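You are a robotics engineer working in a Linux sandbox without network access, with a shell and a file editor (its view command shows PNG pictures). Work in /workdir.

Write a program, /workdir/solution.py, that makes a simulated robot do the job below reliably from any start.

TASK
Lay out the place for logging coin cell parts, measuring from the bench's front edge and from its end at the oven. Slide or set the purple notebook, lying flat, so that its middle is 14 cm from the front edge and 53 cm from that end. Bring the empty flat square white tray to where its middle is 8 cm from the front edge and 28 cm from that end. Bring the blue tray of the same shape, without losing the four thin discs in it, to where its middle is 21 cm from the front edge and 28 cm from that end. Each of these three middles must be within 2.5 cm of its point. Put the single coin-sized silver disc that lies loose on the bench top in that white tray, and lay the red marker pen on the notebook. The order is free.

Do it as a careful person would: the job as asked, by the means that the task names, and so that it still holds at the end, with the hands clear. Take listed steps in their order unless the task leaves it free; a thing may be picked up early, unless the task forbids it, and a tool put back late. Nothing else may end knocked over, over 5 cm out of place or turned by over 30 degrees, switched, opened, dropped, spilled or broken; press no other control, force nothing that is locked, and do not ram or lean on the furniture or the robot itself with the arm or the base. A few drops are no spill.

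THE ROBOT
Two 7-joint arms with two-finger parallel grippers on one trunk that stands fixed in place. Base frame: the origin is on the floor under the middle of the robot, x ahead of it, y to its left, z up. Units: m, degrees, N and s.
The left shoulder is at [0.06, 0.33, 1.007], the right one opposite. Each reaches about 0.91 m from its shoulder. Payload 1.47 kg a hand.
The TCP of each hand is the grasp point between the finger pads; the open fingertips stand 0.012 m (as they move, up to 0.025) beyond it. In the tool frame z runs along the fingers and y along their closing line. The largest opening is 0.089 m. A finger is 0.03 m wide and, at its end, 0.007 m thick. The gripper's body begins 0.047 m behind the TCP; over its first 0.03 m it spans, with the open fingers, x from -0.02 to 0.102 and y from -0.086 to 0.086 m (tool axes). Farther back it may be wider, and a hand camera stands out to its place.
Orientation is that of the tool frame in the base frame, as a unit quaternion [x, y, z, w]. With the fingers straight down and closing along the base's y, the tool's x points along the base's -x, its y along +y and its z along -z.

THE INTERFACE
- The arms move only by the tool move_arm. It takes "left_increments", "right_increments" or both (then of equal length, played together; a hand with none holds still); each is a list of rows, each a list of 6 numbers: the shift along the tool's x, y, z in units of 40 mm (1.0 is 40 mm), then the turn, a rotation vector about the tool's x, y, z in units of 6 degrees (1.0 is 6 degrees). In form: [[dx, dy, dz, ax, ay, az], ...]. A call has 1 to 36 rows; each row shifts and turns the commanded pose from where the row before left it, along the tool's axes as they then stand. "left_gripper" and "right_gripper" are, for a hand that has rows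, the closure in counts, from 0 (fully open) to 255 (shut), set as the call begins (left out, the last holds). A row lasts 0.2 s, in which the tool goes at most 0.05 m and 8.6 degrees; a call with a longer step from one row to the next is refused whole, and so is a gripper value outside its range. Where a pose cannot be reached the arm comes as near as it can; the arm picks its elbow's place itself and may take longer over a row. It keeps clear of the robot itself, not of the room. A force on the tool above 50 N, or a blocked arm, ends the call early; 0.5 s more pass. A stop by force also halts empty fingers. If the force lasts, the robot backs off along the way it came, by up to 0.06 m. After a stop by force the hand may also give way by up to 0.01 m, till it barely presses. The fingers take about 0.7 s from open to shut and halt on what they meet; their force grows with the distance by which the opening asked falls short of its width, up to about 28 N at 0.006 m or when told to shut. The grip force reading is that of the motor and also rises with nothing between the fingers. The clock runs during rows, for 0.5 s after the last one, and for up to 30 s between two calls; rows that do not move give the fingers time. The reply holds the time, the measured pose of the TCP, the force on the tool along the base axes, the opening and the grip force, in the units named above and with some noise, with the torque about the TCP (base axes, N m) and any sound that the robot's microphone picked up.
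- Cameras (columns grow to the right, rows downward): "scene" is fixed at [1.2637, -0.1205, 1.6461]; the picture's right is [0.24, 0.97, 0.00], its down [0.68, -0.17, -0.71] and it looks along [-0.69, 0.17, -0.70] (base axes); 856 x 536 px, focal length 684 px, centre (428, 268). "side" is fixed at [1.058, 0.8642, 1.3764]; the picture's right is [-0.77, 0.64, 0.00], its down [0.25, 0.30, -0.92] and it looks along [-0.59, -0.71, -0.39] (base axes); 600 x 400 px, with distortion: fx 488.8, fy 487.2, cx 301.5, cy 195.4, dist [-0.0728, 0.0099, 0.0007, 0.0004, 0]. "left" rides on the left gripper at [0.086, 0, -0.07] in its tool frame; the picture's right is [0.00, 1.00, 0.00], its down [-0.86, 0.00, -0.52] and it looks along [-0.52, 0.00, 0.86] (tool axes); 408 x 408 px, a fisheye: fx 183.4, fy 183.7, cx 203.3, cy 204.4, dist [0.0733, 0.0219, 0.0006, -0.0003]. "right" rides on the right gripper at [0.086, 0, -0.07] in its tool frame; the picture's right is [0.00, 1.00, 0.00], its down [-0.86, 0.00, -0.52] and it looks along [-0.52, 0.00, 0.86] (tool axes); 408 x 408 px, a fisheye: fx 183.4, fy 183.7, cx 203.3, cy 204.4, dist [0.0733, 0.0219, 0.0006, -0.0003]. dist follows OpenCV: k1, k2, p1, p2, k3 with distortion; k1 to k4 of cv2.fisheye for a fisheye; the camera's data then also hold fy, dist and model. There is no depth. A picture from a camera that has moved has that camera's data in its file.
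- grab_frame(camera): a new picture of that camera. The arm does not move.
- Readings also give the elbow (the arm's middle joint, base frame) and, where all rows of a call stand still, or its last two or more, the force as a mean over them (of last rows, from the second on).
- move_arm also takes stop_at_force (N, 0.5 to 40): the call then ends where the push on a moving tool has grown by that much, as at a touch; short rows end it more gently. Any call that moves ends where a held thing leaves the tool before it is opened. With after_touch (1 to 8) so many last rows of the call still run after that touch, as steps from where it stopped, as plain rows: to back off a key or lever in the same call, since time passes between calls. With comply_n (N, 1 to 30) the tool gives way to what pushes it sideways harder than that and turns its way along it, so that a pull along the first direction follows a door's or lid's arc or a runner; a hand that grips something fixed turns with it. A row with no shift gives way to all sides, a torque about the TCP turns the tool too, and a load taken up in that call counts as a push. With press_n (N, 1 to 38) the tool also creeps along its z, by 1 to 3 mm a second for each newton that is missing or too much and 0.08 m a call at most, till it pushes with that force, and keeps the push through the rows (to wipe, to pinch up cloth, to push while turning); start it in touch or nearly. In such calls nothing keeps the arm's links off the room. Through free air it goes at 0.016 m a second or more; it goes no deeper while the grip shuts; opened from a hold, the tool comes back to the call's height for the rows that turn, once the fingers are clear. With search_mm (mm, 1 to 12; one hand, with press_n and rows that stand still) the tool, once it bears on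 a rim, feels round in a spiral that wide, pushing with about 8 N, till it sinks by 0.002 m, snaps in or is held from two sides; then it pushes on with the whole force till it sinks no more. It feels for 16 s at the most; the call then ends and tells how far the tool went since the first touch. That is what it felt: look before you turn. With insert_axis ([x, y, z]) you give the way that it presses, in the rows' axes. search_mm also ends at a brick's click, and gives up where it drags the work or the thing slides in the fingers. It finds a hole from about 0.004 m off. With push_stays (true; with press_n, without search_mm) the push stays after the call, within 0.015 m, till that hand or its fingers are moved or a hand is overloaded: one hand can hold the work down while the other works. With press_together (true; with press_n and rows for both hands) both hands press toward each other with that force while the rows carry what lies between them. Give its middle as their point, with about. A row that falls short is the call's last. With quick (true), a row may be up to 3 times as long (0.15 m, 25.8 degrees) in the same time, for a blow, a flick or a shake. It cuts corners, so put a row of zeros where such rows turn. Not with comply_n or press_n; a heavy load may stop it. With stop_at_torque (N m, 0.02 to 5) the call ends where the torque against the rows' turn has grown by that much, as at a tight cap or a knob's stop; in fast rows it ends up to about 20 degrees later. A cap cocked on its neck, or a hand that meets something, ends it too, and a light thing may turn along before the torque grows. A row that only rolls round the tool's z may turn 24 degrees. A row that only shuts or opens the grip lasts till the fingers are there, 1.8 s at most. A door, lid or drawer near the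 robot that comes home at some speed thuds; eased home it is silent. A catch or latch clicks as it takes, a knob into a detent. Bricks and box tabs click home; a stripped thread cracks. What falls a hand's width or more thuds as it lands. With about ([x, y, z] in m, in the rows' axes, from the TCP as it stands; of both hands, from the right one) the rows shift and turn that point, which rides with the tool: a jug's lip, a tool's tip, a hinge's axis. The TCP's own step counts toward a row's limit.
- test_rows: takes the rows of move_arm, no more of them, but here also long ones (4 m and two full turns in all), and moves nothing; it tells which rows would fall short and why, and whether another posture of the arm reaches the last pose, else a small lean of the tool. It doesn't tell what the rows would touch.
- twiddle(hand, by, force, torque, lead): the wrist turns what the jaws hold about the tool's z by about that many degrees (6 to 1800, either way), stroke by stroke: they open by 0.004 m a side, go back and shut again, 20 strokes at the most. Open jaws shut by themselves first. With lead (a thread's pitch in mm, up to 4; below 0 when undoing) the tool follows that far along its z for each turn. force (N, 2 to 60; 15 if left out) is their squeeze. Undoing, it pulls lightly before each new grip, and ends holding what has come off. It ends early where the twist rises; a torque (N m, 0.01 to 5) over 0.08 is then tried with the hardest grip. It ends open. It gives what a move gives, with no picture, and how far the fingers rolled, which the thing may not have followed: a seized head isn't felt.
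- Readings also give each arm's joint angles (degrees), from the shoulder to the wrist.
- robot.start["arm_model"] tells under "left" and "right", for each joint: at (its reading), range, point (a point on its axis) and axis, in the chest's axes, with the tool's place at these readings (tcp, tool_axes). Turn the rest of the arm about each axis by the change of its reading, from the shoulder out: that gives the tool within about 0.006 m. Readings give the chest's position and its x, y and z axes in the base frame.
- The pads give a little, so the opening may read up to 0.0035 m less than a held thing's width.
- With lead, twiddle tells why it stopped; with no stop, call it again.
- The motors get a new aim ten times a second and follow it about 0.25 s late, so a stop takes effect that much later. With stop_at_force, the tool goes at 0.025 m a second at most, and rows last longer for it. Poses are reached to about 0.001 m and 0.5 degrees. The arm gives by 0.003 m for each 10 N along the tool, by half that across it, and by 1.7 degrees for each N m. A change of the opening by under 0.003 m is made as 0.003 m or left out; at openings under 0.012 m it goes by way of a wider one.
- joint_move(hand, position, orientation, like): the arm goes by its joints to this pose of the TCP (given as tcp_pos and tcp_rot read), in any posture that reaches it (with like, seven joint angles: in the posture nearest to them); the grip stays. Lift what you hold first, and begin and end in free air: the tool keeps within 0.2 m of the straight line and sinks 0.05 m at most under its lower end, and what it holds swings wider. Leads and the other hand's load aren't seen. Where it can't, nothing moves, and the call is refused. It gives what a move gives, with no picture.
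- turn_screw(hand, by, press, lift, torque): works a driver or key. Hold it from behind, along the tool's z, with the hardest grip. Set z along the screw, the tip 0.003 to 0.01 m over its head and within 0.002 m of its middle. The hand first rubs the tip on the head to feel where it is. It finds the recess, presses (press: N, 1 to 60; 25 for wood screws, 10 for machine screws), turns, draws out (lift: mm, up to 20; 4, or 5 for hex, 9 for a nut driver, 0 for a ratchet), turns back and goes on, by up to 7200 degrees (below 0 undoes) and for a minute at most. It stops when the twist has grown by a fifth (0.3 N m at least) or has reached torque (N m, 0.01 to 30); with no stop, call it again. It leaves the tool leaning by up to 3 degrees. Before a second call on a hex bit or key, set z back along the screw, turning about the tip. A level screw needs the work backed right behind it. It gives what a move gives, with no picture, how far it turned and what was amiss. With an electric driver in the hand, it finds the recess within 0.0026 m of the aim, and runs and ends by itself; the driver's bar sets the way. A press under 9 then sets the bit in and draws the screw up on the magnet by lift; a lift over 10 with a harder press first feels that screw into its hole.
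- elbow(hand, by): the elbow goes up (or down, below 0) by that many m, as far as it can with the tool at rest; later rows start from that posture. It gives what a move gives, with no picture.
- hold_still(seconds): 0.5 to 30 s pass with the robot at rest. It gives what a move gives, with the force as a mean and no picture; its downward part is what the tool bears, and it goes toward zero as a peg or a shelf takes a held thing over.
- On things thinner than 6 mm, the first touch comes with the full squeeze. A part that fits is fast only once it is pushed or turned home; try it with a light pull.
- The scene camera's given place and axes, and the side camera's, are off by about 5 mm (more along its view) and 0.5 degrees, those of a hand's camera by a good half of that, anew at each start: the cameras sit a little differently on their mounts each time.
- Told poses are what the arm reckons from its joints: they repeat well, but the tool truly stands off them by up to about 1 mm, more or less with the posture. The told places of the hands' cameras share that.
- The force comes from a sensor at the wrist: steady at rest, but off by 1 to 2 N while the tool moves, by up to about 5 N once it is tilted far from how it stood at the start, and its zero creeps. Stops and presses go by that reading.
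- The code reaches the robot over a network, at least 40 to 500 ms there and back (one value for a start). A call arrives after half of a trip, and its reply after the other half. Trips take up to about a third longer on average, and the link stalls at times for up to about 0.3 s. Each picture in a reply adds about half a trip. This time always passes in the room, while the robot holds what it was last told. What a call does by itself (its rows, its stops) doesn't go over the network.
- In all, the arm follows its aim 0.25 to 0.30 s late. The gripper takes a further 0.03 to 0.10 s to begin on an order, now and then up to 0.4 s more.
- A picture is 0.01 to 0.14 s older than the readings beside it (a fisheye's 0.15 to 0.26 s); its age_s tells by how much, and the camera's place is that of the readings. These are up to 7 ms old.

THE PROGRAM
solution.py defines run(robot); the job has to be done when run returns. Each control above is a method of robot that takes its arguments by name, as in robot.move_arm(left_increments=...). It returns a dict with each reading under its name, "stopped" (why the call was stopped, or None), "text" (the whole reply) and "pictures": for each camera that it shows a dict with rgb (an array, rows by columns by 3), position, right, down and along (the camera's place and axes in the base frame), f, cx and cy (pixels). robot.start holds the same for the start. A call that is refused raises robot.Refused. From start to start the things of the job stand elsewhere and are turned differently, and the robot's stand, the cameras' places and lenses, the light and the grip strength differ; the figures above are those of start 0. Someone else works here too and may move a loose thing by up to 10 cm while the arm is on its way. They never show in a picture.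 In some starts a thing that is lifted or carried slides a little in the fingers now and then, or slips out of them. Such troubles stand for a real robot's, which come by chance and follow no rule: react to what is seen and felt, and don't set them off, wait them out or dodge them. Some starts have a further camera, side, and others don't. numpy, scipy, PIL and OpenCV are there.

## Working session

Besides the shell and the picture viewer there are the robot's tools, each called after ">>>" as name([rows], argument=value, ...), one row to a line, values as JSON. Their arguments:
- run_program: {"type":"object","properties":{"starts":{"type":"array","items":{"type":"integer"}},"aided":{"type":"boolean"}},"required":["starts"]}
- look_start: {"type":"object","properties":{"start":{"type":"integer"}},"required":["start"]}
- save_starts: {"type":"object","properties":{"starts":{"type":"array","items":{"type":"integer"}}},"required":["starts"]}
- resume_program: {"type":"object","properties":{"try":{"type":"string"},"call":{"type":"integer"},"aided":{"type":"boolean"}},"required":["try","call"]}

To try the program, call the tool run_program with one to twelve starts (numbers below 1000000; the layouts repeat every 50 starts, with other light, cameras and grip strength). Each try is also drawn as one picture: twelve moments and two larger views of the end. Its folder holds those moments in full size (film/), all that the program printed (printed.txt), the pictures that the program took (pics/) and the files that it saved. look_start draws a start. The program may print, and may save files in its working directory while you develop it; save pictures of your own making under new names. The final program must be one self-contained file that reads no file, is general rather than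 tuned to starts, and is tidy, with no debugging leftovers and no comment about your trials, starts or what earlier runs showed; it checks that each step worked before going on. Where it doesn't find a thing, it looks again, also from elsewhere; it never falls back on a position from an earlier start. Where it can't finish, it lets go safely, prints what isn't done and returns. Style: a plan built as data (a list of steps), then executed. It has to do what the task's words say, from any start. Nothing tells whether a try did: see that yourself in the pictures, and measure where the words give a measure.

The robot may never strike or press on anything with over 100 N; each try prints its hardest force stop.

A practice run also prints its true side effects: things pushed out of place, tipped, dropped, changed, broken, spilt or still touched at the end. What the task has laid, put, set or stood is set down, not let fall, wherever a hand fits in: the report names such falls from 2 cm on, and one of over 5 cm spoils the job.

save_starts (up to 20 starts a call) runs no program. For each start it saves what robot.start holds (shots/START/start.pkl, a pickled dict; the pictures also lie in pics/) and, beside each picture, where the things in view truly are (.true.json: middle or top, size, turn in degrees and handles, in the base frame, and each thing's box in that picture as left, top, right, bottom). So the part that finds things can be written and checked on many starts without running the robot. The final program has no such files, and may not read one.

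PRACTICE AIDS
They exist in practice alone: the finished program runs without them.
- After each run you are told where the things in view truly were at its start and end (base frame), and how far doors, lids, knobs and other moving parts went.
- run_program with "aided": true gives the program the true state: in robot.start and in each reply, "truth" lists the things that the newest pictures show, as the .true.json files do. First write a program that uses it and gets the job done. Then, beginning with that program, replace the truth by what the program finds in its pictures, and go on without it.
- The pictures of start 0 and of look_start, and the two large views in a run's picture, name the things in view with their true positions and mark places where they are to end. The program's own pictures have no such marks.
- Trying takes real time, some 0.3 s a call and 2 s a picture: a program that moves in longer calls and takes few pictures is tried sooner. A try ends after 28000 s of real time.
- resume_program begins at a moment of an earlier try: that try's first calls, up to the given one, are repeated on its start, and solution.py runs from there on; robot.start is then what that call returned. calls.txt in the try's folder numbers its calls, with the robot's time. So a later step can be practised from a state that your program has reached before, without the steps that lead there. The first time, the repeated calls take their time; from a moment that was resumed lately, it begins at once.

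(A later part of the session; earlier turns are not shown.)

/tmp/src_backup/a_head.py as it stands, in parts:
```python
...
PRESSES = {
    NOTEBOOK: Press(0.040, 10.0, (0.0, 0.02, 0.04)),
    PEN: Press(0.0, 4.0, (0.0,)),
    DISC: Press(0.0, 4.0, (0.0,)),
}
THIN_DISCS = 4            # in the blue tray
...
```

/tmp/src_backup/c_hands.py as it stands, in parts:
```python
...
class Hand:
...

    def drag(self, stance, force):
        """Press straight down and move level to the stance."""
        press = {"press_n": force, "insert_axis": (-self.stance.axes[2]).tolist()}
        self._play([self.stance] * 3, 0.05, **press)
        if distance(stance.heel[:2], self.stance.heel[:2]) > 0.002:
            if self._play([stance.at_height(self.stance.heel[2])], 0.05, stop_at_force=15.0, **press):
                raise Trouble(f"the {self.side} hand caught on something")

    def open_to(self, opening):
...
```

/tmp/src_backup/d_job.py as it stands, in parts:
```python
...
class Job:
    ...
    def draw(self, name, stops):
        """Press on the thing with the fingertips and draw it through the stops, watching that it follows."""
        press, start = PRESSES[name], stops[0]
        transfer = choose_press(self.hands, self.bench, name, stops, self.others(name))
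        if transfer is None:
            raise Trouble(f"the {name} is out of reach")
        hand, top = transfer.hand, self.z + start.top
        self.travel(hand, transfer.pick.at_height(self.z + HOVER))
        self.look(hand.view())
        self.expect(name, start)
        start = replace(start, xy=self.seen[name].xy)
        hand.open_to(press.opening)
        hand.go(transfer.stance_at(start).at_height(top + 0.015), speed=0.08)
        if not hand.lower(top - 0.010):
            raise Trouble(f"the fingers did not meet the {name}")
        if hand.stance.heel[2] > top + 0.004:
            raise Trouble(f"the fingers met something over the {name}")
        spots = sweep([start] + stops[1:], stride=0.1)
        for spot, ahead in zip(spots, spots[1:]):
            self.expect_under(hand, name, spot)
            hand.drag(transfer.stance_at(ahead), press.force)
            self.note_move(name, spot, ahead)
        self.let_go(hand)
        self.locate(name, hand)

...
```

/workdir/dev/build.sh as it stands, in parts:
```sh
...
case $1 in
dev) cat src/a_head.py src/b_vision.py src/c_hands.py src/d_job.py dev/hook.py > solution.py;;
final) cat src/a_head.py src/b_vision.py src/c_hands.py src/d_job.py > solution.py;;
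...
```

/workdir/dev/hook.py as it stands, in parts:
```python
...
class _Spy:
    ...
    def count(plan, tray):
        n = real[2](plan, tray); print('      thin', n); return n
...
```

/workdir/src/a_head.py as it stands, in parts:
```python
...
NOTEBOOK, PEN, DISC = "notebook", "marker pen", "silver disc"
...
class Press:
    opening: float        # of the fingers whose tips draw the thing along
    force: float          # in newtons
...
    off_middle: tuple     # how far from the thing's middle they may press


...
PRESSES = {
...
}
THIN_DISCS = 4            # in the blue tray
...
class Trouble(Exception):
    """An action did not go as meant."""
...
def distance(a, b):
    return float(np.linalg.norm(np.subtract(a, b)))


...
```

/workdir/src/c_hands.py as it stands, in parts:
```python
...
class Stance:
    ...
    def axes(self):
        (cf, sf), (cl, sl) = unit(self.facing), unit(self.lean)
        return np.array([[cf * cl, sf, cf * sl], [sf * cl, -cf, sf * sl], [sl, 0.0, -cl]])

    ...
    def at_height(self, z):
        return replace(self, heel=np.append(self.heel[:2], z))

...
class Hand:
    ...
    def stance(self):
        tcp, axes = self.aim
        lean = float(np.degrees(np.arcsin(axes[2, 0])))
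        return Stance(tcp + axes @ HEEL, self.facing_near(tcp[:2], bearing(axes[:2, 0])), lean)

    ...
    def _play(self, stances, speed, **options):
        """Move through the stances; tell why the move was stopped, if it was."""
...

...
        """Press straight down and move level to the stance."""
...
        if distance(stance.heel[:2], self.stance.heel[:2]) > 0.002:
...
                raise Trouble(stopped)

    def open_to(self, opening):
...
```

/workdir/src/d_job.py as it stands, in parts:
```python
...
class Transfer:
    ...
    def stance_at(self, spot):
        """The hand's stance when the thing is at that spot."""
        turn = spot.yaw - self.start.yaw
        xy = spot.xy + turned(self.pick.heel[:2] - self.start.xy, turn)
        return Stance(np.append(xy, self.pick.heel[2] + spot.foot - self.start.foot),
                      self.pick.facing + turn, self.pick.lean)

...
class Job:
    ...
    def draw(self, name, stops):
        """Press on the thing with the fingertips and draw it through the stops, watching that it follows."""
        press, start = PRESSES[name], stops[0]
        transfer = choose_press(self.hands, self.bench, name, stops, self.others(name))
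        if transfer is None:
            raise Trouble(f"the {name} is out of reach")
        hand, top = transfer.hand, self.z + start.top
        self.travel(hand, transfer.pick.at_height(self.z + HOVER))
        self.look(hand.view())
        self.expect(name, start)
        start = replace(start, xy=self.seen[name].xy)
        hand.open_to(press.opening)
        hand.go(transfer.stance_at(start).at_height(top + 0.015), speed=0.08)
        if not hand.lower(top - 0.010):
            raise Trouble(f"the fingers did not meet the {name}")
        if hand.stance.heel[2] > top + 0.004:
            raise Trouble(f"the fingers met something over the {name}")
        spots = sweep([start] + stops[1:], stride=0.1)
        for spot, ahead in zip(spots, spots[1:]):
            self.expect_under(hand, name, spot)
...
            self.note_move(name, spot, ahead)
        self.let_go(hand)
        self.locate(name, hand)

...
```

```bash
cd /workdir && python3 - <<'E'
def sub(path, old, new):
    s = open(path).read(); assert s.count(old) == 1, (path, old, s.count(old)); open(path, 'w').write(s.replace(old, new))
sub('src/a_head.py', """    force: float          # in newtons
""", """    force: float          # in newtons
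    speed: float          # in metres a second; a small thing may catch on the bench if it is hurried
""")
sub('src/a_head.py', """    NOTEBOOK: Press(0.040, 10.0, (0.0, 0.02, 0.04)),
    PEN: Press(0.0, 4.0, (0.0,)),
    DISC: Press(0.0, 4.0, (0.0,)),
""", """    NOTEBOOK: Press(0.040, 10.0, 0.025, (0.0, 0.02, 0.04)),
    PEN: Press(0.0, 4.0, 0.025, (0.0,)),
    DISC: Press(0.0, 3.0, 0.0125, (0.0,)),
""")
sub('src/c_hands.py', '''    def drag(self, stance, force):
        """Press straight down and move level to the stance."""
        press = {"press_n": force, "insert_axis": (-self.stance.axes[2]).tolist()}
        self._play([self.stance] * 3, 0.05, **press)
        if distance(stance.heel[:2], self.stance.heel[:2]) > 0.002:
            if stopped := self._play([stance.at_height(self.stance.heel[2])], 0.05, stop_at_force=15.0, **press):
                raise Trouble(stopped)
''', '''    def drag(self, stance, press):
        """Press straight down and move level to the stance."""
        down = {"press_n": press.force, "insert_axis": (-self.stance.axes[2]).tolist()}
        self._play([self.stance] * 3, press.speed, **down)
        if distance(stance.heel[:2], self.stance.heel[:2]) > 0.002:
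            level = stance.at_height(self.stance.heel[2])
            if stopped := self._play([level], press.speed, stop_at_force=15.0, **down):
                raise Trouble(stopped)
''')
sub('src/d_job.py', "hand.drag(transfer.stance_at(ahead), press.force)", "hand.drag(transfer.stance_at(ahead), press)")
E
dev/build.sh final; diff /tmp/final_v3.py solution.py; awk 'length>120' solution.py | wc -l; grep -cE "truth|pickle|open\(|VARIANTS" solution.py; cp solution.py /tmp/final_v4.py
```

```text
1314 solution.py
59a60
>     speed: float          # in metres a second; a small thing may catch on the bench if it is hurried
80,82c81,83
<     NOTEBOOK: Press(0.040, 10.0, (0.0, 0.02, 0.04)),
<     PEN: Press(0.0, 4.0, (0.0,)),
<     DISC: Press(0.0, 4.0, (0.0,)),
---
>     NOTEBOOK: Press(0.040, 10.0, 0.025, (0.0, 0.02, 0.04)),
>     PEN: Press(0.0, 4.0, 0.025, (0.0,)),
>     DISC: Press(0.0, 3.0, 0.0125, (0.0,)),
706c707
<     def drag(self, stance, force):
---
>     def drag(self, stance, press):
708,709c709,710
<         press = {"press_n": force, "insert_axis": (-self.stance.axes[2]).tolist()}
<         self._play([self.stance] * 3, 0.05, **press)
---
>         down = {"press_n": press.force, "insert_axis": (-self.stance.axes[2]).tolist()}
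>         self._play([self.stance] * 3, press.speed, **down)
711c712,713
<             if stopped := self._play([stance.at_height(self.stance.heel[2])], 0.05, stop_at_force=15.0, **press):
---
>             level = stance.at_height(self.stance.heel[2])
>             if stopped := self._play([level], press.speed, stop_at_force=15.0, **down):
1200c1202
<             hand.drag(transfer.stance_at(ahead), press.force)
---
>             hand.drag(transfer.stance_at(ahead), press)
0
0
```

>>> run_program(starts=[4000,4002,4004,4006,4007,4009,4010,4013,4015,4018,4020,4023])

```text
start 4000: the program ran to its end; ended at 197 s after 132 calls; force stops 0; side effects: none; picture: runs/039_start4000/film.png
truly, at the start (base frame, m): notebook middle [0.569, 0.314, 0.866], turned -90.0 degrees; front strip of the bench top [0.62, 0.6, 0.86], turned -90.0 degrees; cell parts tray middle [0.52, -0.27, 0.867], turned 154.0 degrees; cell parts tray middle [0.724, -0.29, 0.867], turned 46.0 degrees; coin cell can middle [0.738, -0.058, 0.861], turned 43.0 degrees; marker pen middle [0.611, -0.049, 0.869], turned -1.0 degrees
truly, at the end (base frame, m): notebook middle [0.623, 0.091, 0.866], turned -88.0 degrees; front strip of the bench top [0.62, 0.6, 0.86], turned -90.0 degrees; cell parts tray middle [0.564, -0.169, 0.867], turned 179.0 degrees; cell parts tray middle [0.695, -0.173, 0.867], turned 89.0 degrees; coin cell can middle [0.56, -0.168, 0.865], turned 43.0 degrees; marker pen middle [0.627, 0.087, 0.882], turned 2.0 degrees; coin cell spacer middle [0.679, -0.19, 0.864], turned 88.0 degrees; coin cell spacer middle [0.68, -0.157, 0.864], turned 88.0 degrees; coin cell spacer middle [0.71, -0.191, 0.864], turned 87.0 degrees; coin cell spacer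 middle [0.711, -0.158, 0.864], turned 87.0 degrees; stirring rod middle [0.78, 0.15, 0.863], turned -88.0 degrees
truly, parts that move: mixer cup slides from 0 (shut) to 3 (open) mm: -0 at the start, -0 to -0 on the way, -0 at the end; top bench unit drawer slides from 0 (shut) to 475 (open) mm: 0 at the start, 0 to 0 on the way, 0 at the end; stirrer plate heat dial turns from 270 (shut) to 0 (open) degrees: 270 at the start, 270 to 270 on the way, 270 at the end; stirrer plate stir dial turns from 0 (shut) to 180 (open) degrees: 0 at the start, 0 to 0 on the way, 0 at the end; pellet press power button slides from 0 (shut) to 2 (open) mm: -0 at the start, -0 to -0 on the way, -0 at the end; pellet press release button slides from 0 (shut) to 2 (open) mm: -0 at the start, -0 to -0 on the way, -0 at the end; pellet press start button slides from 0 (shut) to 2 (open) mm: -0 at the start, -0 to -0 on the way, -0 at the end; pellet press guard door turns from 0 (shut) to 115 (open) degrees: 0 at the start, 0 to 0 on the way, 0 at the end
Done: everything is in its place.

start 4002: the program ran to its end; ended at 251 s after 142 calls; force stops 0; side effects: none; picture: runs/039_start4002/film.png
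truly, at the start (base frame, m): notebook middle [0.676, 0.522, 0.866], turned -90.0 degrees; front strip of the bench top [0.67, 0.65, 0.86], turned -90.0 degrees; cell parts tray middle [0.613, -0.22, 0.867], turned -89.0 degrees; cell parts tray middle [0.77, -0.217, 0.867], turned 111.0 degrees; coin cell can middle [0.772, -0.005, 0.861], turned -9.0 degrees; marker pen middle [0.61, -0.015, 0.869], turned -15.0 degrees; coin cell spacer middle [0.75, -0.208, 0.864], turned 111.0 degrees; coin cell spacer middle [0.762, -0.238, 0.864], turned 111.0 degrees; coin cell spacer middle [0.779, -0.196, 0.864], turned 111.0 degrees; coin cell spacer middle [0.791, -0.227, 0.864], turned 111.0 degrees
truly, at the end (base frame, m): notebook middle [0.68, 0.142, 0.866], turned -92.0 degrees; front strip of the bench top [0.67, 0.65, 0.86], turned -90.0 degrees; cell parts tray middle [0.614, -0.119, 0.867], turned -90.0 degrees; cell parts tray middle [0.742, -0.119, 0.867], turned 90.0 degrees; coin cell can middle [0.613, -0.117, 0.865], turned 1.0 degrees; marker pen middle [0.683, 0.138, 0.882], turned -2.0 degrees; coin cell spacer middle [0.727, -0.137, 0.864], turned 90.0 degrees; coin cell spacer middle [0.727, -0.104, 0.864], turned 90.0 degrees; coin cell spacer middle [0.758, -0.137, 0.864], turned 90.0 degrees
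truly, parts that move: mixer cup slides from 0 (shut) to 3 (open) mm: -0 at the start, -0 to -0 on the way, -0 at the end; stirrer plate heat dial turns from 270 (shut) to 0 (open) degrees: 270 at the start, 270 to 270 on the way, 270 at the end; stirrer plate stir dial turns from 0 (shut) to 180 (open) degrees: 0 at the start, 0 to 0 on the way, 0 at the end; top bench unit drawer slides from 0 (shut) to 475 (open) mm: 0 at the start, 0 to 0 on the way, 0 at the end; pellet press power button slides from 0 (shut) to 2 (open) mm: -0 at the start, -0 to -0 on the way, -0 at the end; pellet press release button slides from 0 (shut) to 2 (open) mm: -0 at the start, -0 to -0 on the way, -0 at the end; pellet press start button slides from 0 (shut) to 2 (open) mm: -0 at the start, -0 to -0 on the way, -0 at the end; pellet press guard door turns from 0 (shut) to 115 (open) degrees: 0 at the start, 0 to 0 on the way, 0 at the end
Done: everything is in its place.

start 4004: the program ran to its end; ended at 186 s after 131 calls; force stops 0; side effects: none; picture: runs/039_start4004/film.png
truly, at the start (base frame, m): notebook middle [0.56, 0.328, 0.866], turned -90.0 degrees; front strip of the bench top [0.57, 0.7, 0.86], turned -90.0 degrees; cell parts tray middle [0.528, -0.249, 0.867], turned -22.0 degrees; cell parts tray middle [0.646, -0.23, 0.867], turned 80.0 degrees; coin cell can middle [0.643, 0.006, 0.861], turned 178.0 degrees; marker pen middle [0.51, 0.035, 0.869], turned -15.0 degrees; coin cell spacer middle [0.634, -0.212, 0.864], turned 80.0 degrees; coin cell spacer middle [0.628, -0.244, 0.864], turned 80.0 degrees; coin cell spacer middle [0.665, -0.217, 0.864], turned 80.0 degrees; coin cell spacer middle [0.659, -0.25, 0.864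], turned 80.0 degrees
truly, at the end (base frame, m): notebook middle [0.574, 0.185, 0.866], turned -88.0 degrees; front strip of the bench top [0.57, 0.7, 0.86], turned -90.0 degrees; cell parts tray middle [0.513, -0.068, 0.867], turned 0.0 degrees; cell parts tray middle [0.643, -0.073, 0.867], turned 90.0 degrees; coin cell can middle [0.51, -0.065, 0.865], turned 178.0 degrees; marker pen middle [0.578, 0.182, 0.882], turned 2.0 degrees; stirring rod middle [0.73, 0.25, 0.863], turned -88.0 degrees; coin cell spacer middle [0.629, -0.09, 0.864], turned 90.0 degrees; coin cell spacer middle [0.66, -0.09, 0.864], turned 90.0 degrees; coin cell spacer middle [0.629, -0.057, 0.864], turned 90.0 degrees; coin cell spacer middle [0.66, -0.057, 0.864], turned 90.0 degrees; pellet press power button middle [0.83, 0.195, 0.955], slid to -0.0 (shut 0.0, open 0.002)
truly, parts that move: pellet press power button slides from 0 (shut) to 2 (open) mm: -0 at the start, -0 to -0 on the way, -0 at the end; stirrer plate stir dial turns from 0 (shut) to 180 (open) degrees: 0 at the start, 0 to 0 on the way, 0 at the end; stirrer plate heat dial turns from 270 (shut) to 0 (open) degrees: 270 at the start, 270 to 270 on the way, 270 at the end; mixer cup slides from 0 (shut) to 3 (open) mm: -0 at the start, -0 to -0 on the way, -0 at the end; top bench unit drawer slides from 0 (shut) to 475 (open) mm: 0 at the start, 0 to 0 on the way, 0 at the end; pellet press release button slides from 0 (shut) to 2 (open) mm: -0 at the start, -0 to -0 on the way, -0 at the end; pellet press start button slides from 0 (shut) to 2 (open) mm: -0 at the start, -0 to -0 on the way, -0 at the end; pellet press guard door turns from 0 (shut) to 115 (open) degrees: 0 at the start, 0 to 0 on the way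, 0 at the end
notebook: the notebook is not where it was last seen
Done: everything is in its place.

start 4006: the program ran to its end; ended at 251 s after 135 calls; force stops 0; side effects: none; picture: runs/039_start4006/film.png
truly, at the start (base frame, m): notebook middle [0.57, 0.437, 0.866], turned -90.0 degrees; front strip of the bench top [0.62, 0.65, 0.86], turned -90.0 degrees; cell parts tray middle [0.557, -0.271, 0.867], turned -170.0 degrees; cell parts tray middle [0.698, -0.23, 0.867], turned 144.0 degrees; coin cell can middle [0.737, -0.025, 0.861], turned 134.0 degrees; marker pen middle [0.56, -0.015, 0.869], turned -15.0 degrees; coin cell spacer middle [0.676, -0.233, 0.864], turned 144.0 degrees; coin cell spacer middle [0.694, -0.208, 0.864], turned 144.0 degrees; coin cell spacer middle [0.703, -0.252, 0.864], turned 144.0 degrees
truly, at the end (base frame, m): notebook middle [0.622, 0.142, 0.866], turned -84.0 degrees; front strip of the bench top [0.62, 0.65, 0.86], turned -90.0 degrees; cell parts tray middle [0.56, -0.118, 0.867], turned -180.0 degrees; cell parts tray middle [0.691, -0.116, 0.867], turned -180.0 degrees; coin cell can middle [0.561, -0.117, 0.865], turned 137.0 degrees; marker pen middle [0.626, 0.138, 0.882], turned 6.0 degrees; coin cell spacer middle [0.675, -0.131, 0.864], turned -180.0 degrees; coin cell spacer middle [0.675, -0.1, 0.864], turned -180.0 degrees; coin cell spacer middle [0.708, -0.131, 0.864], turned -180.0 degrees; coin cell spacer middle [0.708, -0.1, 0.864], turned -180.0 degrees; stirring rod middle [0.78, 0.2, 0.863], turned -88.0 degrees
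truly, parts that move: mixer cup slides from 0 (shut) to 3 (open) mm: -0 at the start, -0 to -0 on the way, -0 at the end; stirrer plate heat dial turns from 270 (shut) to 0 (open) degrees: 270 at the start, 270 to 270 on the way, 270 at the end; stirrer plate stir dial turns from 0 (shut) to 180 (open) degrees: 0 at the start, 0 to 0 on the way, 0 at the end; top bench unit drawer slides from 0 (shut) to 475 (open) mm: 0 at the start, 0 to 0 on the way, 0 at the end; pellet press power button slides from 0 (shut) to 2 (open) mm: -0 at the start, -0 to -0 on the way, -0 at the end; pellet press release button slides from 0 (shut) to 2 (open) mm: -0 at the start, -0 to -0 on the way, -0 at the end; pellet press start button slides from 0 (shut) to 2 (open) mm: -0 at the start, -0 to -0 on the way, -0 at the end
Done: everything is in its place.

start 4007: the program ran to its end; ended at 296 s after 147 calls; force stops 0; side effects: none; picture: runs/039_start4007/film.png
truly, at the start (base frame, m): notebook middle [0.676, 0.4, 0.866], turned -90.0 degrees; front strip of the bench top [0.67, 0.7, 0.86], turned -90.0 degrees; cell parts tray middle [0.633, -0.172, 0.867], turned -175.0 degrees; cell parts tray middle [0.749, -0.187, 0.867], turned -163.0 degrees; coin cell can middle [0.772, 0.008, 0.861], turned 104.0 degrees; marker pen middle [0.61, 0.035, 0.869], turned -15.0 degrees
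truly, at the end (base frame, m): notebook middle [0.672, 0.188, 0.866], turned -92.0 degrees; front strip of the bench top [0.67, 0.7, 0.86], turned -90.0 degrees; cell parts tray middle [0.611, -0.07, 0.867], turned -180.0 degrees; cell parts tray middle [0.74, -0.068, 0.867], turned -179.0 degrees; coin cell can middle [0.608, -0.071, 0.865], turned 92.0 degrees; marker pen middle [0.674, 0.181, 0.882], turned -2.0 degrees; coin cell spacer middle [0.724, -0.083, 0.864], turned -180.0 degrees
truly, parts that move: mixer cup slides from 0 (shut) to 3 (open) mm: -0 at the start, -0 to -0 on the way, -0 at the end; stirrer plate heat dial turns from 270 (shut) to 0 (open) degrees: 270 at the start, 270 to 270 on the way, 270 at the end; stirrer plate stir dial turns from 0 (shut) to 180 (open) degrees: 0 at the start, 0 to 0 on the way, 0 at the end; top bench unit drawer slides from 0 (shut) to 475 (open) mm: 0 at the start, 0 to 0 on the way, 0 at the end; pellet press power button slides from 0 (shut) to 2 (open) mm: -0 at the start, -0 to -0 on the way, -0 at the end; pellet press release button slides from 0 (shut) to 2 (open) mm: -0 at the start, -0 to -0 on the way, -0 at the end; pellet press start button slides from 0 (shut) to 2 (open) mm: -0 at the start, -0 to -0 on the way, -0 at the end; pellet press guard door turns from 0 (shut) to 115 (open) degrees: 0 at the start, 0 to 0 on the way, 0 at the end
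Done: everything is in its place.

start 4009: the program ran to its end; ended at 240 s after 138 calls; force stops 0; side effects: none; picture: runs/039_start4009/film.png
truly, at the start (base frame, m): notebook middle [0.652, 0.272, 0.866], turned -90.0 degrees; front strip of the bench top [0.62, 0.65, 0.86], turned -90.0 degrees; cell parts tray middle [0.564, -0.207, 0.867], turned -30.0 degrees; cell parts tray middle [0.75, -0.258, 0.867], turned 143.0 degrees; coin cell can middle [0.668, -0.007, 0.861], turned 160.0 degrees; marker pen middle [0.56, -0.015, 0.869], turned -15.0 degrees; teaspoon middle [0.79, 0.78, 0.867], turned -86.0 degrees
truly, at the end (base frame, m): notebook middle [0.623, 0.138, 0.866], turned -91.0 degrees; front strip of the bench top [0.62, 0.65, 0.86], turned -90.0 degrees; cell parts tray middle [0.564, -0.117, 0.867], turned 0.0 degrees; cell parts tray middle [0.694, -0.12, 0.867], turned -180.0 degrees; coin cell can middle [0.563, -0.114, 0.865], turned 161.0 degrees; marker pen middle [0.628, 0.134, 0.882], turned -2.0 degrees; coin cell spacer middle [0.678, -0.135, 0.864], turned -180.0 degrees; coin cell spacer middle [0.678, -0.104, 0.864], turned -180.0 degrees; coin cell spacer middle [0.711, -0.135, 0.864], turned -180.0 degrees; coin cell spacer middle [0.711, -0.104, 0.864], turned -180.0 degrees; stirring rod middle [0.78, 0.2, 0.863], turned -88.0 degrees
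truly, parts that move: mixer cup slides from 0 (shut) to 3 (open) mm: -0 at the start, -0 to -0 on the way, -0 at the end; stirrer plate heat dial turns from 270 (shut) to 0 (open) degrees: 270 at the start, 270 to 270 on the way, 270 at the end; stirrer plate stir dial turns from 0 (shut) to 180 (open) degrees: 0 at the start, 0 to 0 on the way, 0 at the end; top bench unit drawer slides from 0 (shut) to 475 (open) mm: 0 at the start, 0 to 0 on the way, 0 at the end; pellet press power button slides from 0 (shut) to 2 (open) mm: -0 at the start, -0 to -0 on the way, -0 at the end; pellet press release button slides from 0 (shut) to 2 (open) mm: -0 at the start, -0 to -0 on the way, -0 at the end; pellet press start button slides from 0 (shut) to 2 (open) mm: -0 at the start, -0 to -0 on the way, -0 at the end; pellet press guard door turns from 0 (shut) to 115 (open) degrees: 0 at the start, 0 to 0 on the way, 0 at the end
notebook: stopped in row 7 (left hand): the force on the tool changed by as much as was asked; the commanded pose now lies on the row's line, as far along as the tool got
Done: everything is in its place.

start 4010: the program ran to its end; ended at 224 s after 121 calls; force stops 0; side effects: none; picture: runs/039_start4010/film.png
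truly, at the start (base frame, m): notebook middle [0.563, 0.325, 0.866], turned -90.0 degrees; front strip of the bench top [0.62, 0.6, 0.86], turned -90.0 degrees; cell parts tray middle [0.592, -0.353, 0.867], turned -79.0 degrees; cell parts tray middle [0.714, -0.327, 0.867], turned -21.0 degrees; coin cell can middle [0.659, -0.068, 0.861], turned 120.0 degrees; marker pen middle [0.56, -0.065, 0.869], turned -15.0 degrees
truly, at the end (base frame, m): notebook middle [0.623, 0.088, 0.866], turned -88.0 degrees; front strip of the bench top [0.62, 0.6, 0.86], turned -90.0 degrees; cell parts tray middle [0.561, -0.167, 0.867], turned -90.0 degrees; cell parts tray middle [0.693, -0.172, 0.867], turned 0.0 degrees; coin cell can middle [0.561, -0.167, 0.865], turned 120.0 degrees; marker pen middle [0.627, 0.084, 0.882], turned 3.0 degrees; coin cell spacer middle [0.676, -0.188, 0.864], turned 0.0 degrees; coin cell spacer middle [0.676, -0.157, 0.864], turned 0.0 degrees; coin cell spacer middle [0.709, -0.189, 0.864], turned 0.0 degrees; coin cell spacer middle [0.709, -0.158, 0.864], turned 0.0 degrees; stirring rod middle [0.78, 0.15, 0.863], turned -88.0 degrees
truly, parts that move: mixer cup slides from 0 (shut) to 3 (open) mm: -0 at the start, -0 to -0 on the way, -0 at the end; top bench unit drawer slides from 0 (shut) to 475 (open) mm: 0 at the start, 0 to 0 on the way, 0 at the end; stirrer plate heat dial turns from 270 (shut) to 0 (open) degrees: 270 at the start, 270 to 270 on the way, 270 at the end; stirrer plate stir dial turns from 0 (shut) to 180 (open) degrees: 0 at the start, 0 to 0 on the way, 0 at the end; pellet press power button slides from 0 (shut) to 2 (open) mm: -0 at the start, -0 to -0 on the way, -0 at the end; pellet press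 release button slides from 0 (shut) to 2 (open) mm: -0 at the start, -0 to -0 on the way, -0 at the end; pellet press start button slides from 0 (shut) to 2 (open) mm: -0 at the start, -0 to -0 on the way, -0 at the end; pellet press guard door turns from 0 (shut) to 115 (open) degrees: 0 at the start, 0 to 0 on the way, 0 at the end
notebook: the notebook is not squarely under the fingers
Done: everything is in its place.

start 4013: the program ran to its end; ended at 293 s after 162 calls; force stops 0; side effects: none; picture: runs/039_start4013/film.png
truly, at the start (base frame, m): notebook middle [0.659, 0.384, 0.866], turned -90.0 degrees; front strip of the bench top [0.62, 0.6, 0.86], turned -90.0 degrees; cell parts tray middle [0.54, -0.258, 0.867], turned -126.0 degrees; cell parts tray middle [0.688, -0.314, 0.867], turned -43.0 degrees; coin cell can middle [0.739, -0.07, 0.861], turned -19.0 degrees; marker pen middle [0.544, -0.07, 0.869], turned 178.0 degrees; stirring rod middle [0.78, 0.15, 0.863], turned -88.0 degrees
truly, at the end (base frame, m): notebook middle [0.623, 0.089, 0.866], turned -91.0 degrees; front strip of the bench top [0.62, 0.6, 0.86], turned -90.0 degrees; cell parts tray middle [0.563, -0.166, 0.867], turned -90.0 degrees; cell parts tray middle [0.693, -0.17, 0.867], turned 0.0 degrees; coin cell can middle [0.56, -0.165, 0.865], turned -22.0 degrees; marker pen middle [0.628, 0.091, 0.882], turned 180.0 degrees; coin cell spacer middle [0.678, -0.186, 0.864], turned 1.0 degrees; coin cell spacer middle [0.677, -0.155, 0.864], turned 1.0 degrees; coin cell spacer middle [0.712, -0.187, 0.864], turned 0.0 degrees; coin cell spacer middle [0.712, -0.155, 0.864], turned 0.0 degrees; stirring rod middle [0.78, 0.15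, 0.863], turned -88.0 degrees
truly, parts that move: mixer cup slides from 0 (shut) to 3 (open) mm: -0 at the start, -0 to -0 on the way, -0 at the end; top bench unit drawer slides from 0 (shut) to 475 (open) mm: 0 at the start, 0 to 0 on the way, 0 at the end; stirrer plate heat dial turns from 270 (shut) to 0 (open) degrees: 270 at the start, 270 to 270 on the way, 270 at the end; stirrer plate stir dial turns from 0 (shut) to 180 (open) degrees: 0 at the start, 0 to 0 on the way, 0 at the end; pellet press power button slides from 0 (shut) to 2 (open) mm: -0 at the start, -0 to -0 on the way, -0 at the end; pellet press release button slides from 0 (shut) to 2 (open) mm: -0 at the start, -0 to -0 on the way, -0 at the end; pellet press start button slides from 0 (shut) to 2 (open) mm: -0 at the start, -0 to -0 on the way, -0 at the end; pellet press guard door turns from 0 (shut) to 115 (open) degrees: 0 at the start, 0 to 0 on the way, 0 at the end
blue tray: the right hand has no proper hold (opening 0.0000 m)
Done: everything is in its place.

start 4015: the program ran to its end; ended at 182 s after 126 calls; force stops 0; side effects: none; picture: runs/039_start4015/film.png
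truly, at the start (base frame, m): notebook middle [0.524, 0.227, 0.866], turned -90.0 degrees; front strip of the bench top [0.57, 0.65, 0.86], turned -90.0 degrees; cell parts tray middle [0.51, -0.24, 0.867], turned -90.0 degrees; cell parts tray middle [0.626, -0.21, 0.867], turned -175.0 degrees; coin cell can middle [0.673, -0.018, 0.861], turned -43.0 degrees; marker pen middle [0.489, -0.05, 0.869], turned 179.0 degrees; coin cell spacer middle [0.609, -0.196, 0.864], turned -175.0 degrees; coin cell spacer middle [0.611, -0.226, 0.864], turned -175.0 degrees; coin cell spacer middle [0.641, -0.193, 0.864], turned -175.0 degrees; coin cell spacer middle [0.644, -0.224, 0.864], turned -175.0 degrees
truly, at the end (base frame, m): notebook middle [0.565, 0.141, 0.866], turned -84.0 degrees; front strip of the bench top [0.57, 0.65, 0.86], turned -90.0 degrees; cell parts tray middle [0.513, -0.118, 0.867], turned -90.0 degrees; cell parts tray middle [0.64, -0.118, 0.867], turned 180.0 degrees; coin cell can middle [0.512, -0.118, 0.865], turned -42.0 degrees; marker pen middle [0.57, 0.138, 0.882], turned -174.0 degrees; coin cell spacer middle [0.624, -0.133, 0.864], turned 179.0 degrees; coin cell spacer middle [0.657, -0.133, 0.864], turned 179.0 degrees; coin cell spacer middle [0.625, -0.102, 0.864], turned 179.0 degrees; coin cell spacer middle [0.658, -0.102, 0.864], turned 179.0 degrees; stirring rod middle [0.73, 0.2, 0.863], turned -88.0 degrees
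truly, parts that move: mixer cup slides from 0 (shut) to 3 (open) mm: -0 at the start, -0 to -0 on the way, -0 at the end; stirrer plate heat dial turns from 270 (shut) to 0 (open) degrees: 270 at the start, 270 to 270 on the way, 270 at the end; stirrer plate stir dial turns from 0 (shut) to 180 (open) degrees: 0 at the start, 0 to 0 on the way, 0 at the end; top bench unit drawer slides from 0 (shut) to 475 (open) mm: 0 at the start, 0 to 0 on the way, 0 at the end; pellet press power button slides from 0 (shut) to 2 (open) mm: -0 at the start, -0 to -0 on the way, -0 at the end; pellet press release button slides from 0 (shut) to 2 (open) mm: -0 at the start, -0 to -0 on the way, -0 at the end; pellet press start button slides from 0 (shut) to 2 (open) mm: -0 at the start, -0 to -0 on the way, -0 at the end
Done: everything is in its place.

start 4018: the program ran to its end; ended at 187 s after 128 calls; force stops 0; side effects: none; picture: runs/039_start4018/film.png
truly, at the start (base frame, m): notebook middle [0.536, 0.293, 0.866], turned -90.0 degrees; front strip of the bench top [0.57, 0.65, 0.86], turned -90.0 degrees; cell parts tray middle [0.506, -0.223, 0.867], turned 147.0 degrees; cell parts tray middle [0.629, -0.2, 0.867], turned -4.0 degrees; coin cell can middle [0.672, -0.038, 0.861], turned 129.0 degrees; marker pen middle [0.51, -0.015, 0.869], turned -15.0 degrees; coin cell spacer middle [0.611, -0.215, 0.864], turned -4.0 degrees; coin cell spacer middle [0.613, -0.184, 0.864], turned -4.0 degrees; coin cell spacer middle [0.644, -0.217, 0.864], turned -4.0 degrees; coin cell spacer middle [0.646, -0.186, 0.864], turned -4.0 degrees
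truly, at the end (base frame, m): notebook middle [0.574, 0.14, 0.866], turned -83.0 degrees; front strip of the bench top [0.57, 0.65, 0.86], turned -90.0 degrees; cell parts tray middle [0.51, -0.121, 0.867], turned -180.0 degrees; cell parts tray middle [0.639, -0.121, 0.867], turned 0.0 degrees; coin cell can middle [0.51, -0.122, 0.865], turned 127.0 degrees; marker pen middle [0.579, 0.137, 0.882], turned 7.0 degrees; coin cell spacer middle [0.622, -0.137, 0.864], turned 0.0 degrees; coin cell spacer middle [0.622, -0.106, 0.864], turned 0.0 degrees; coin cell spacer middle [0.655, -0.137, 0.864], turned 0.0 degrees; coin cell spacer middle [0.655, -0.106, 0.864], turned 0.0 degrees; stirring rod middle [0.73, 0.2, 0.863], turned -88.0 degrees
truly, parts that move: mixer cup slides from 0 (shut) to 3 (open) mm: -0 at the start, -0 to -0 on the way, -0 at the end; stirrer plate heat dial turns from 270 (shut) to 0 (open) degrees: 270 at the start, 270 to 270 on the way, 270 at the end; stirrer plate stir dial turns from 0 (shut) to 180 (open) degrees: 0 at the start, 0 to 0 on the way, 0 at the end; top bench unit drawer slides from 0 (shut) to 475 (open) mm: 0 at the start, 0 to 0 on the way, 0 at the end; pellet press power button slides from 0 (shut) to 2 (open) mm: -0 at the start, -0 to -0 on the way, -0 at the end; pellet press release button slides from 0 (shut) to 2 (open) mm: -0 at the start, -0 to -0 on the way, -0 at the end; pellet press start button slides from 0 (shut) to 2 (open) mm: -0 at the start, -0 to -0 on the way, -0 at the end; pellet press guard door turns from 0 (shut) to 115 (open) degrees: 0 at the start, 0 to 0 on the way, 0 at the end
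Done: everything is in its place.

start 4020: the program ran to its end; ended at 218 s after 132 calls; force stops 0; side effects: none; picture: runs/039_start4020/film.png
truly, at the start (base frame, m): notebook middle [0.634, 0.566, 0.866], turned -90.0 degrees; front strip of the bench top [0.62, 0.7, 0.86], turned -90.0 degrees; cell parts tray middle [0.543, -0.226, 0.867], turned 101.0 degrees; cell parts tray middle [0.723, -0.23, 0.867], turned 42.0 degrees; coin cell can middle [0.71, 0.017, 0.861], turned 78.0 degrees; marker pen middle [0.56, 0.035, 0.869], turned -15.0 degrees; coin cell spacer middle [0.7, -0.231, 0.864], turned 42.0 degrees
truly, at the end (base frame, m): notebook middle [0.621, 0.196, 0.866], turned -89.0 degrees; front strip of the bench top [0.62, 0.7, 0.86], turned -90.0 degrees; cell parts tray middle [0.561, -0.068, 0.867], turned 90.0 degrees; cell parts tray middle [0.695, -0.069, 0.867], turned 90.0 degrees; coin cell can middle [0.562, -0.063, 0.865], turned 71.0 degrees; marker pen middle [0.623, 0.19, 0.882], turned 1.0 degrees; coin cell spacer middle [0.68, -0.086, 0.864], turned 90.0 degrees; stirring rod middle [0.78, 0.25, 0.863], turned -88.0 degrees; coin cell spacer middle [0.677, -0.053, 0.864], turned 90.0 degrees; coin cell spacer middle [0.711, -0.086, 0.864], turned 90.0 degrees; coin cell spacer middle [0.711, -0.053, 0.864], turned 90.0 degrees
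truly, parts that move: mixer cup slides from 0 (shut) to 3 (open) mm: -0 at the start, -0 to -0 on the way, -0 at the end; stirrer plate heat dial turns from 270 (shut) to 0 (open) degrees: 270 at the start, 270 to 270 on the way, 270 at the end; stirrer plate stir dial turns from 0 (shut) to 180 (open) degrees: 0 at the start, 0 to 0 on the way, 0 at the end; top bench unit drawer slides from 0 (shut) to 475 (open) mm: 0 at the start, 0 to 0 on the way, 0 at the end; pellet press power button slides from 0 (shut) to 2 (open) mm: -0 at the start, -0 to -0 on the way, -0 at the end; pellet press start button slides from 0 (shut) to 2 (open) mm: -0 at the start, -0 to -0 on the way, -0 at the end; pellet press guard door turns from 0 (shut) to 115 (open) degrees: 0 at the start, 0 to 0 on the way, 0 at the end; second bench unit drawer slides from 0 (shut) to 475 (open) mm: 0 at the start, 0 to 0 on the way, 0 at the end
Done: everything is in its place.

start 4023: the program ran to its end; ended at 232 s after 131 calls; force stops 0; side effects: none; picture: runs/039_start4023/film.png
truly, at the start (base frame, m): notebook middle [0.618, 0.418, 0.866], turned -90.0 degrees; front strip of the bench top [0.62, 0.7, 0.86], turned -90.0 degrees; cell parts tray middle [0.535, -0.203, 0.867], turned -114.0 degrees; cell parts tray middle [0.661, -0.245, 0.867], turned -35.0 degrees; coin cell can middle [0.726, 0.031, 0.861], turned -180.0 degrees; marker pen middle [0.56, 0.035, 0.869], turned -15.0 degrees; coin cell spacer middle [0.638, -0.248, 0.864], turned -35.0 degrees; coin cell spacer middle [0.656, -0.223, 0.864], turned -35.0 degrees; coin cell spacer middle [0.665, -0.267, 0.864], turned -35.0 degrees; coin cell spacer middle [0.683, -0.242, 0.864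], turned -35.0 degrees
truly, at the end (base frame, m): notebook middle [0.624, 0.186, 0.866], turned -92.0 degrees; front strip of the bench top [0.62, 0.7, 0.86], turned -90.0 degrees; cell parts tray middle [0.562, -0.069, 0.867], turned -90.0 degrees; cell parts tray middle [0.694, -0.071, 0.867], turned 0.0 degrees; coin cell can middle [0.561, -0.07, 0.865], turned 179.0 degrees; marker pen middle [0.629, 0.181, 0.882], turned -2.0 degrees; coin cell spacer middle [0.677, -0.087, 0.864], turned 0.0 degrees; stirring rod middle [0.78, 0.25, 0.863], turned -88.0 degrees; coin cell spacer middle [0.676, -0.056, 0.864], turned 0.0 degrees; coin cell spacer middle [0.71, -0.087, 0.864], turned 0.0 degrees; coin cell spacer middle [0.709, -0.056, 0.864], turned 0.0 degrees
truly, parts that move: mixer cup slides from 0 (shut) to 3 (open) mm: -0 at the start, -0 to -0 on the way, -0 at the end; stirrer plate heat dial turns from 270 (shut) to 0 (open) degrees: 270 at the start, 270 to 270 on the way, 270 at the end; stirrer plate stir dial turns from 0 (shut) to 180 (open) degrees: 0 at the start, 0 to 0 on the way, 0 at the end; top bench unit drawer slides from 0 (shut) to 475 (open) mm: 0 at the start, 0 to 0 on the way, 0 at the end; pellet press power button slides from 0 (shut) to 2 (open) mm: -0 at the start, -0 to -0 on the way, -0 at the end; pellet press release button slides from 0 (shut) to 2 (open) mm: -0 at the start, -0 to -0 on the way, -0 at the end; pellet press start button slides from 0 (shut) to 2 (open) mm: -0 at the start, -0 to -0 on the way, -0 at the end
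Done: everything is in its place.
```

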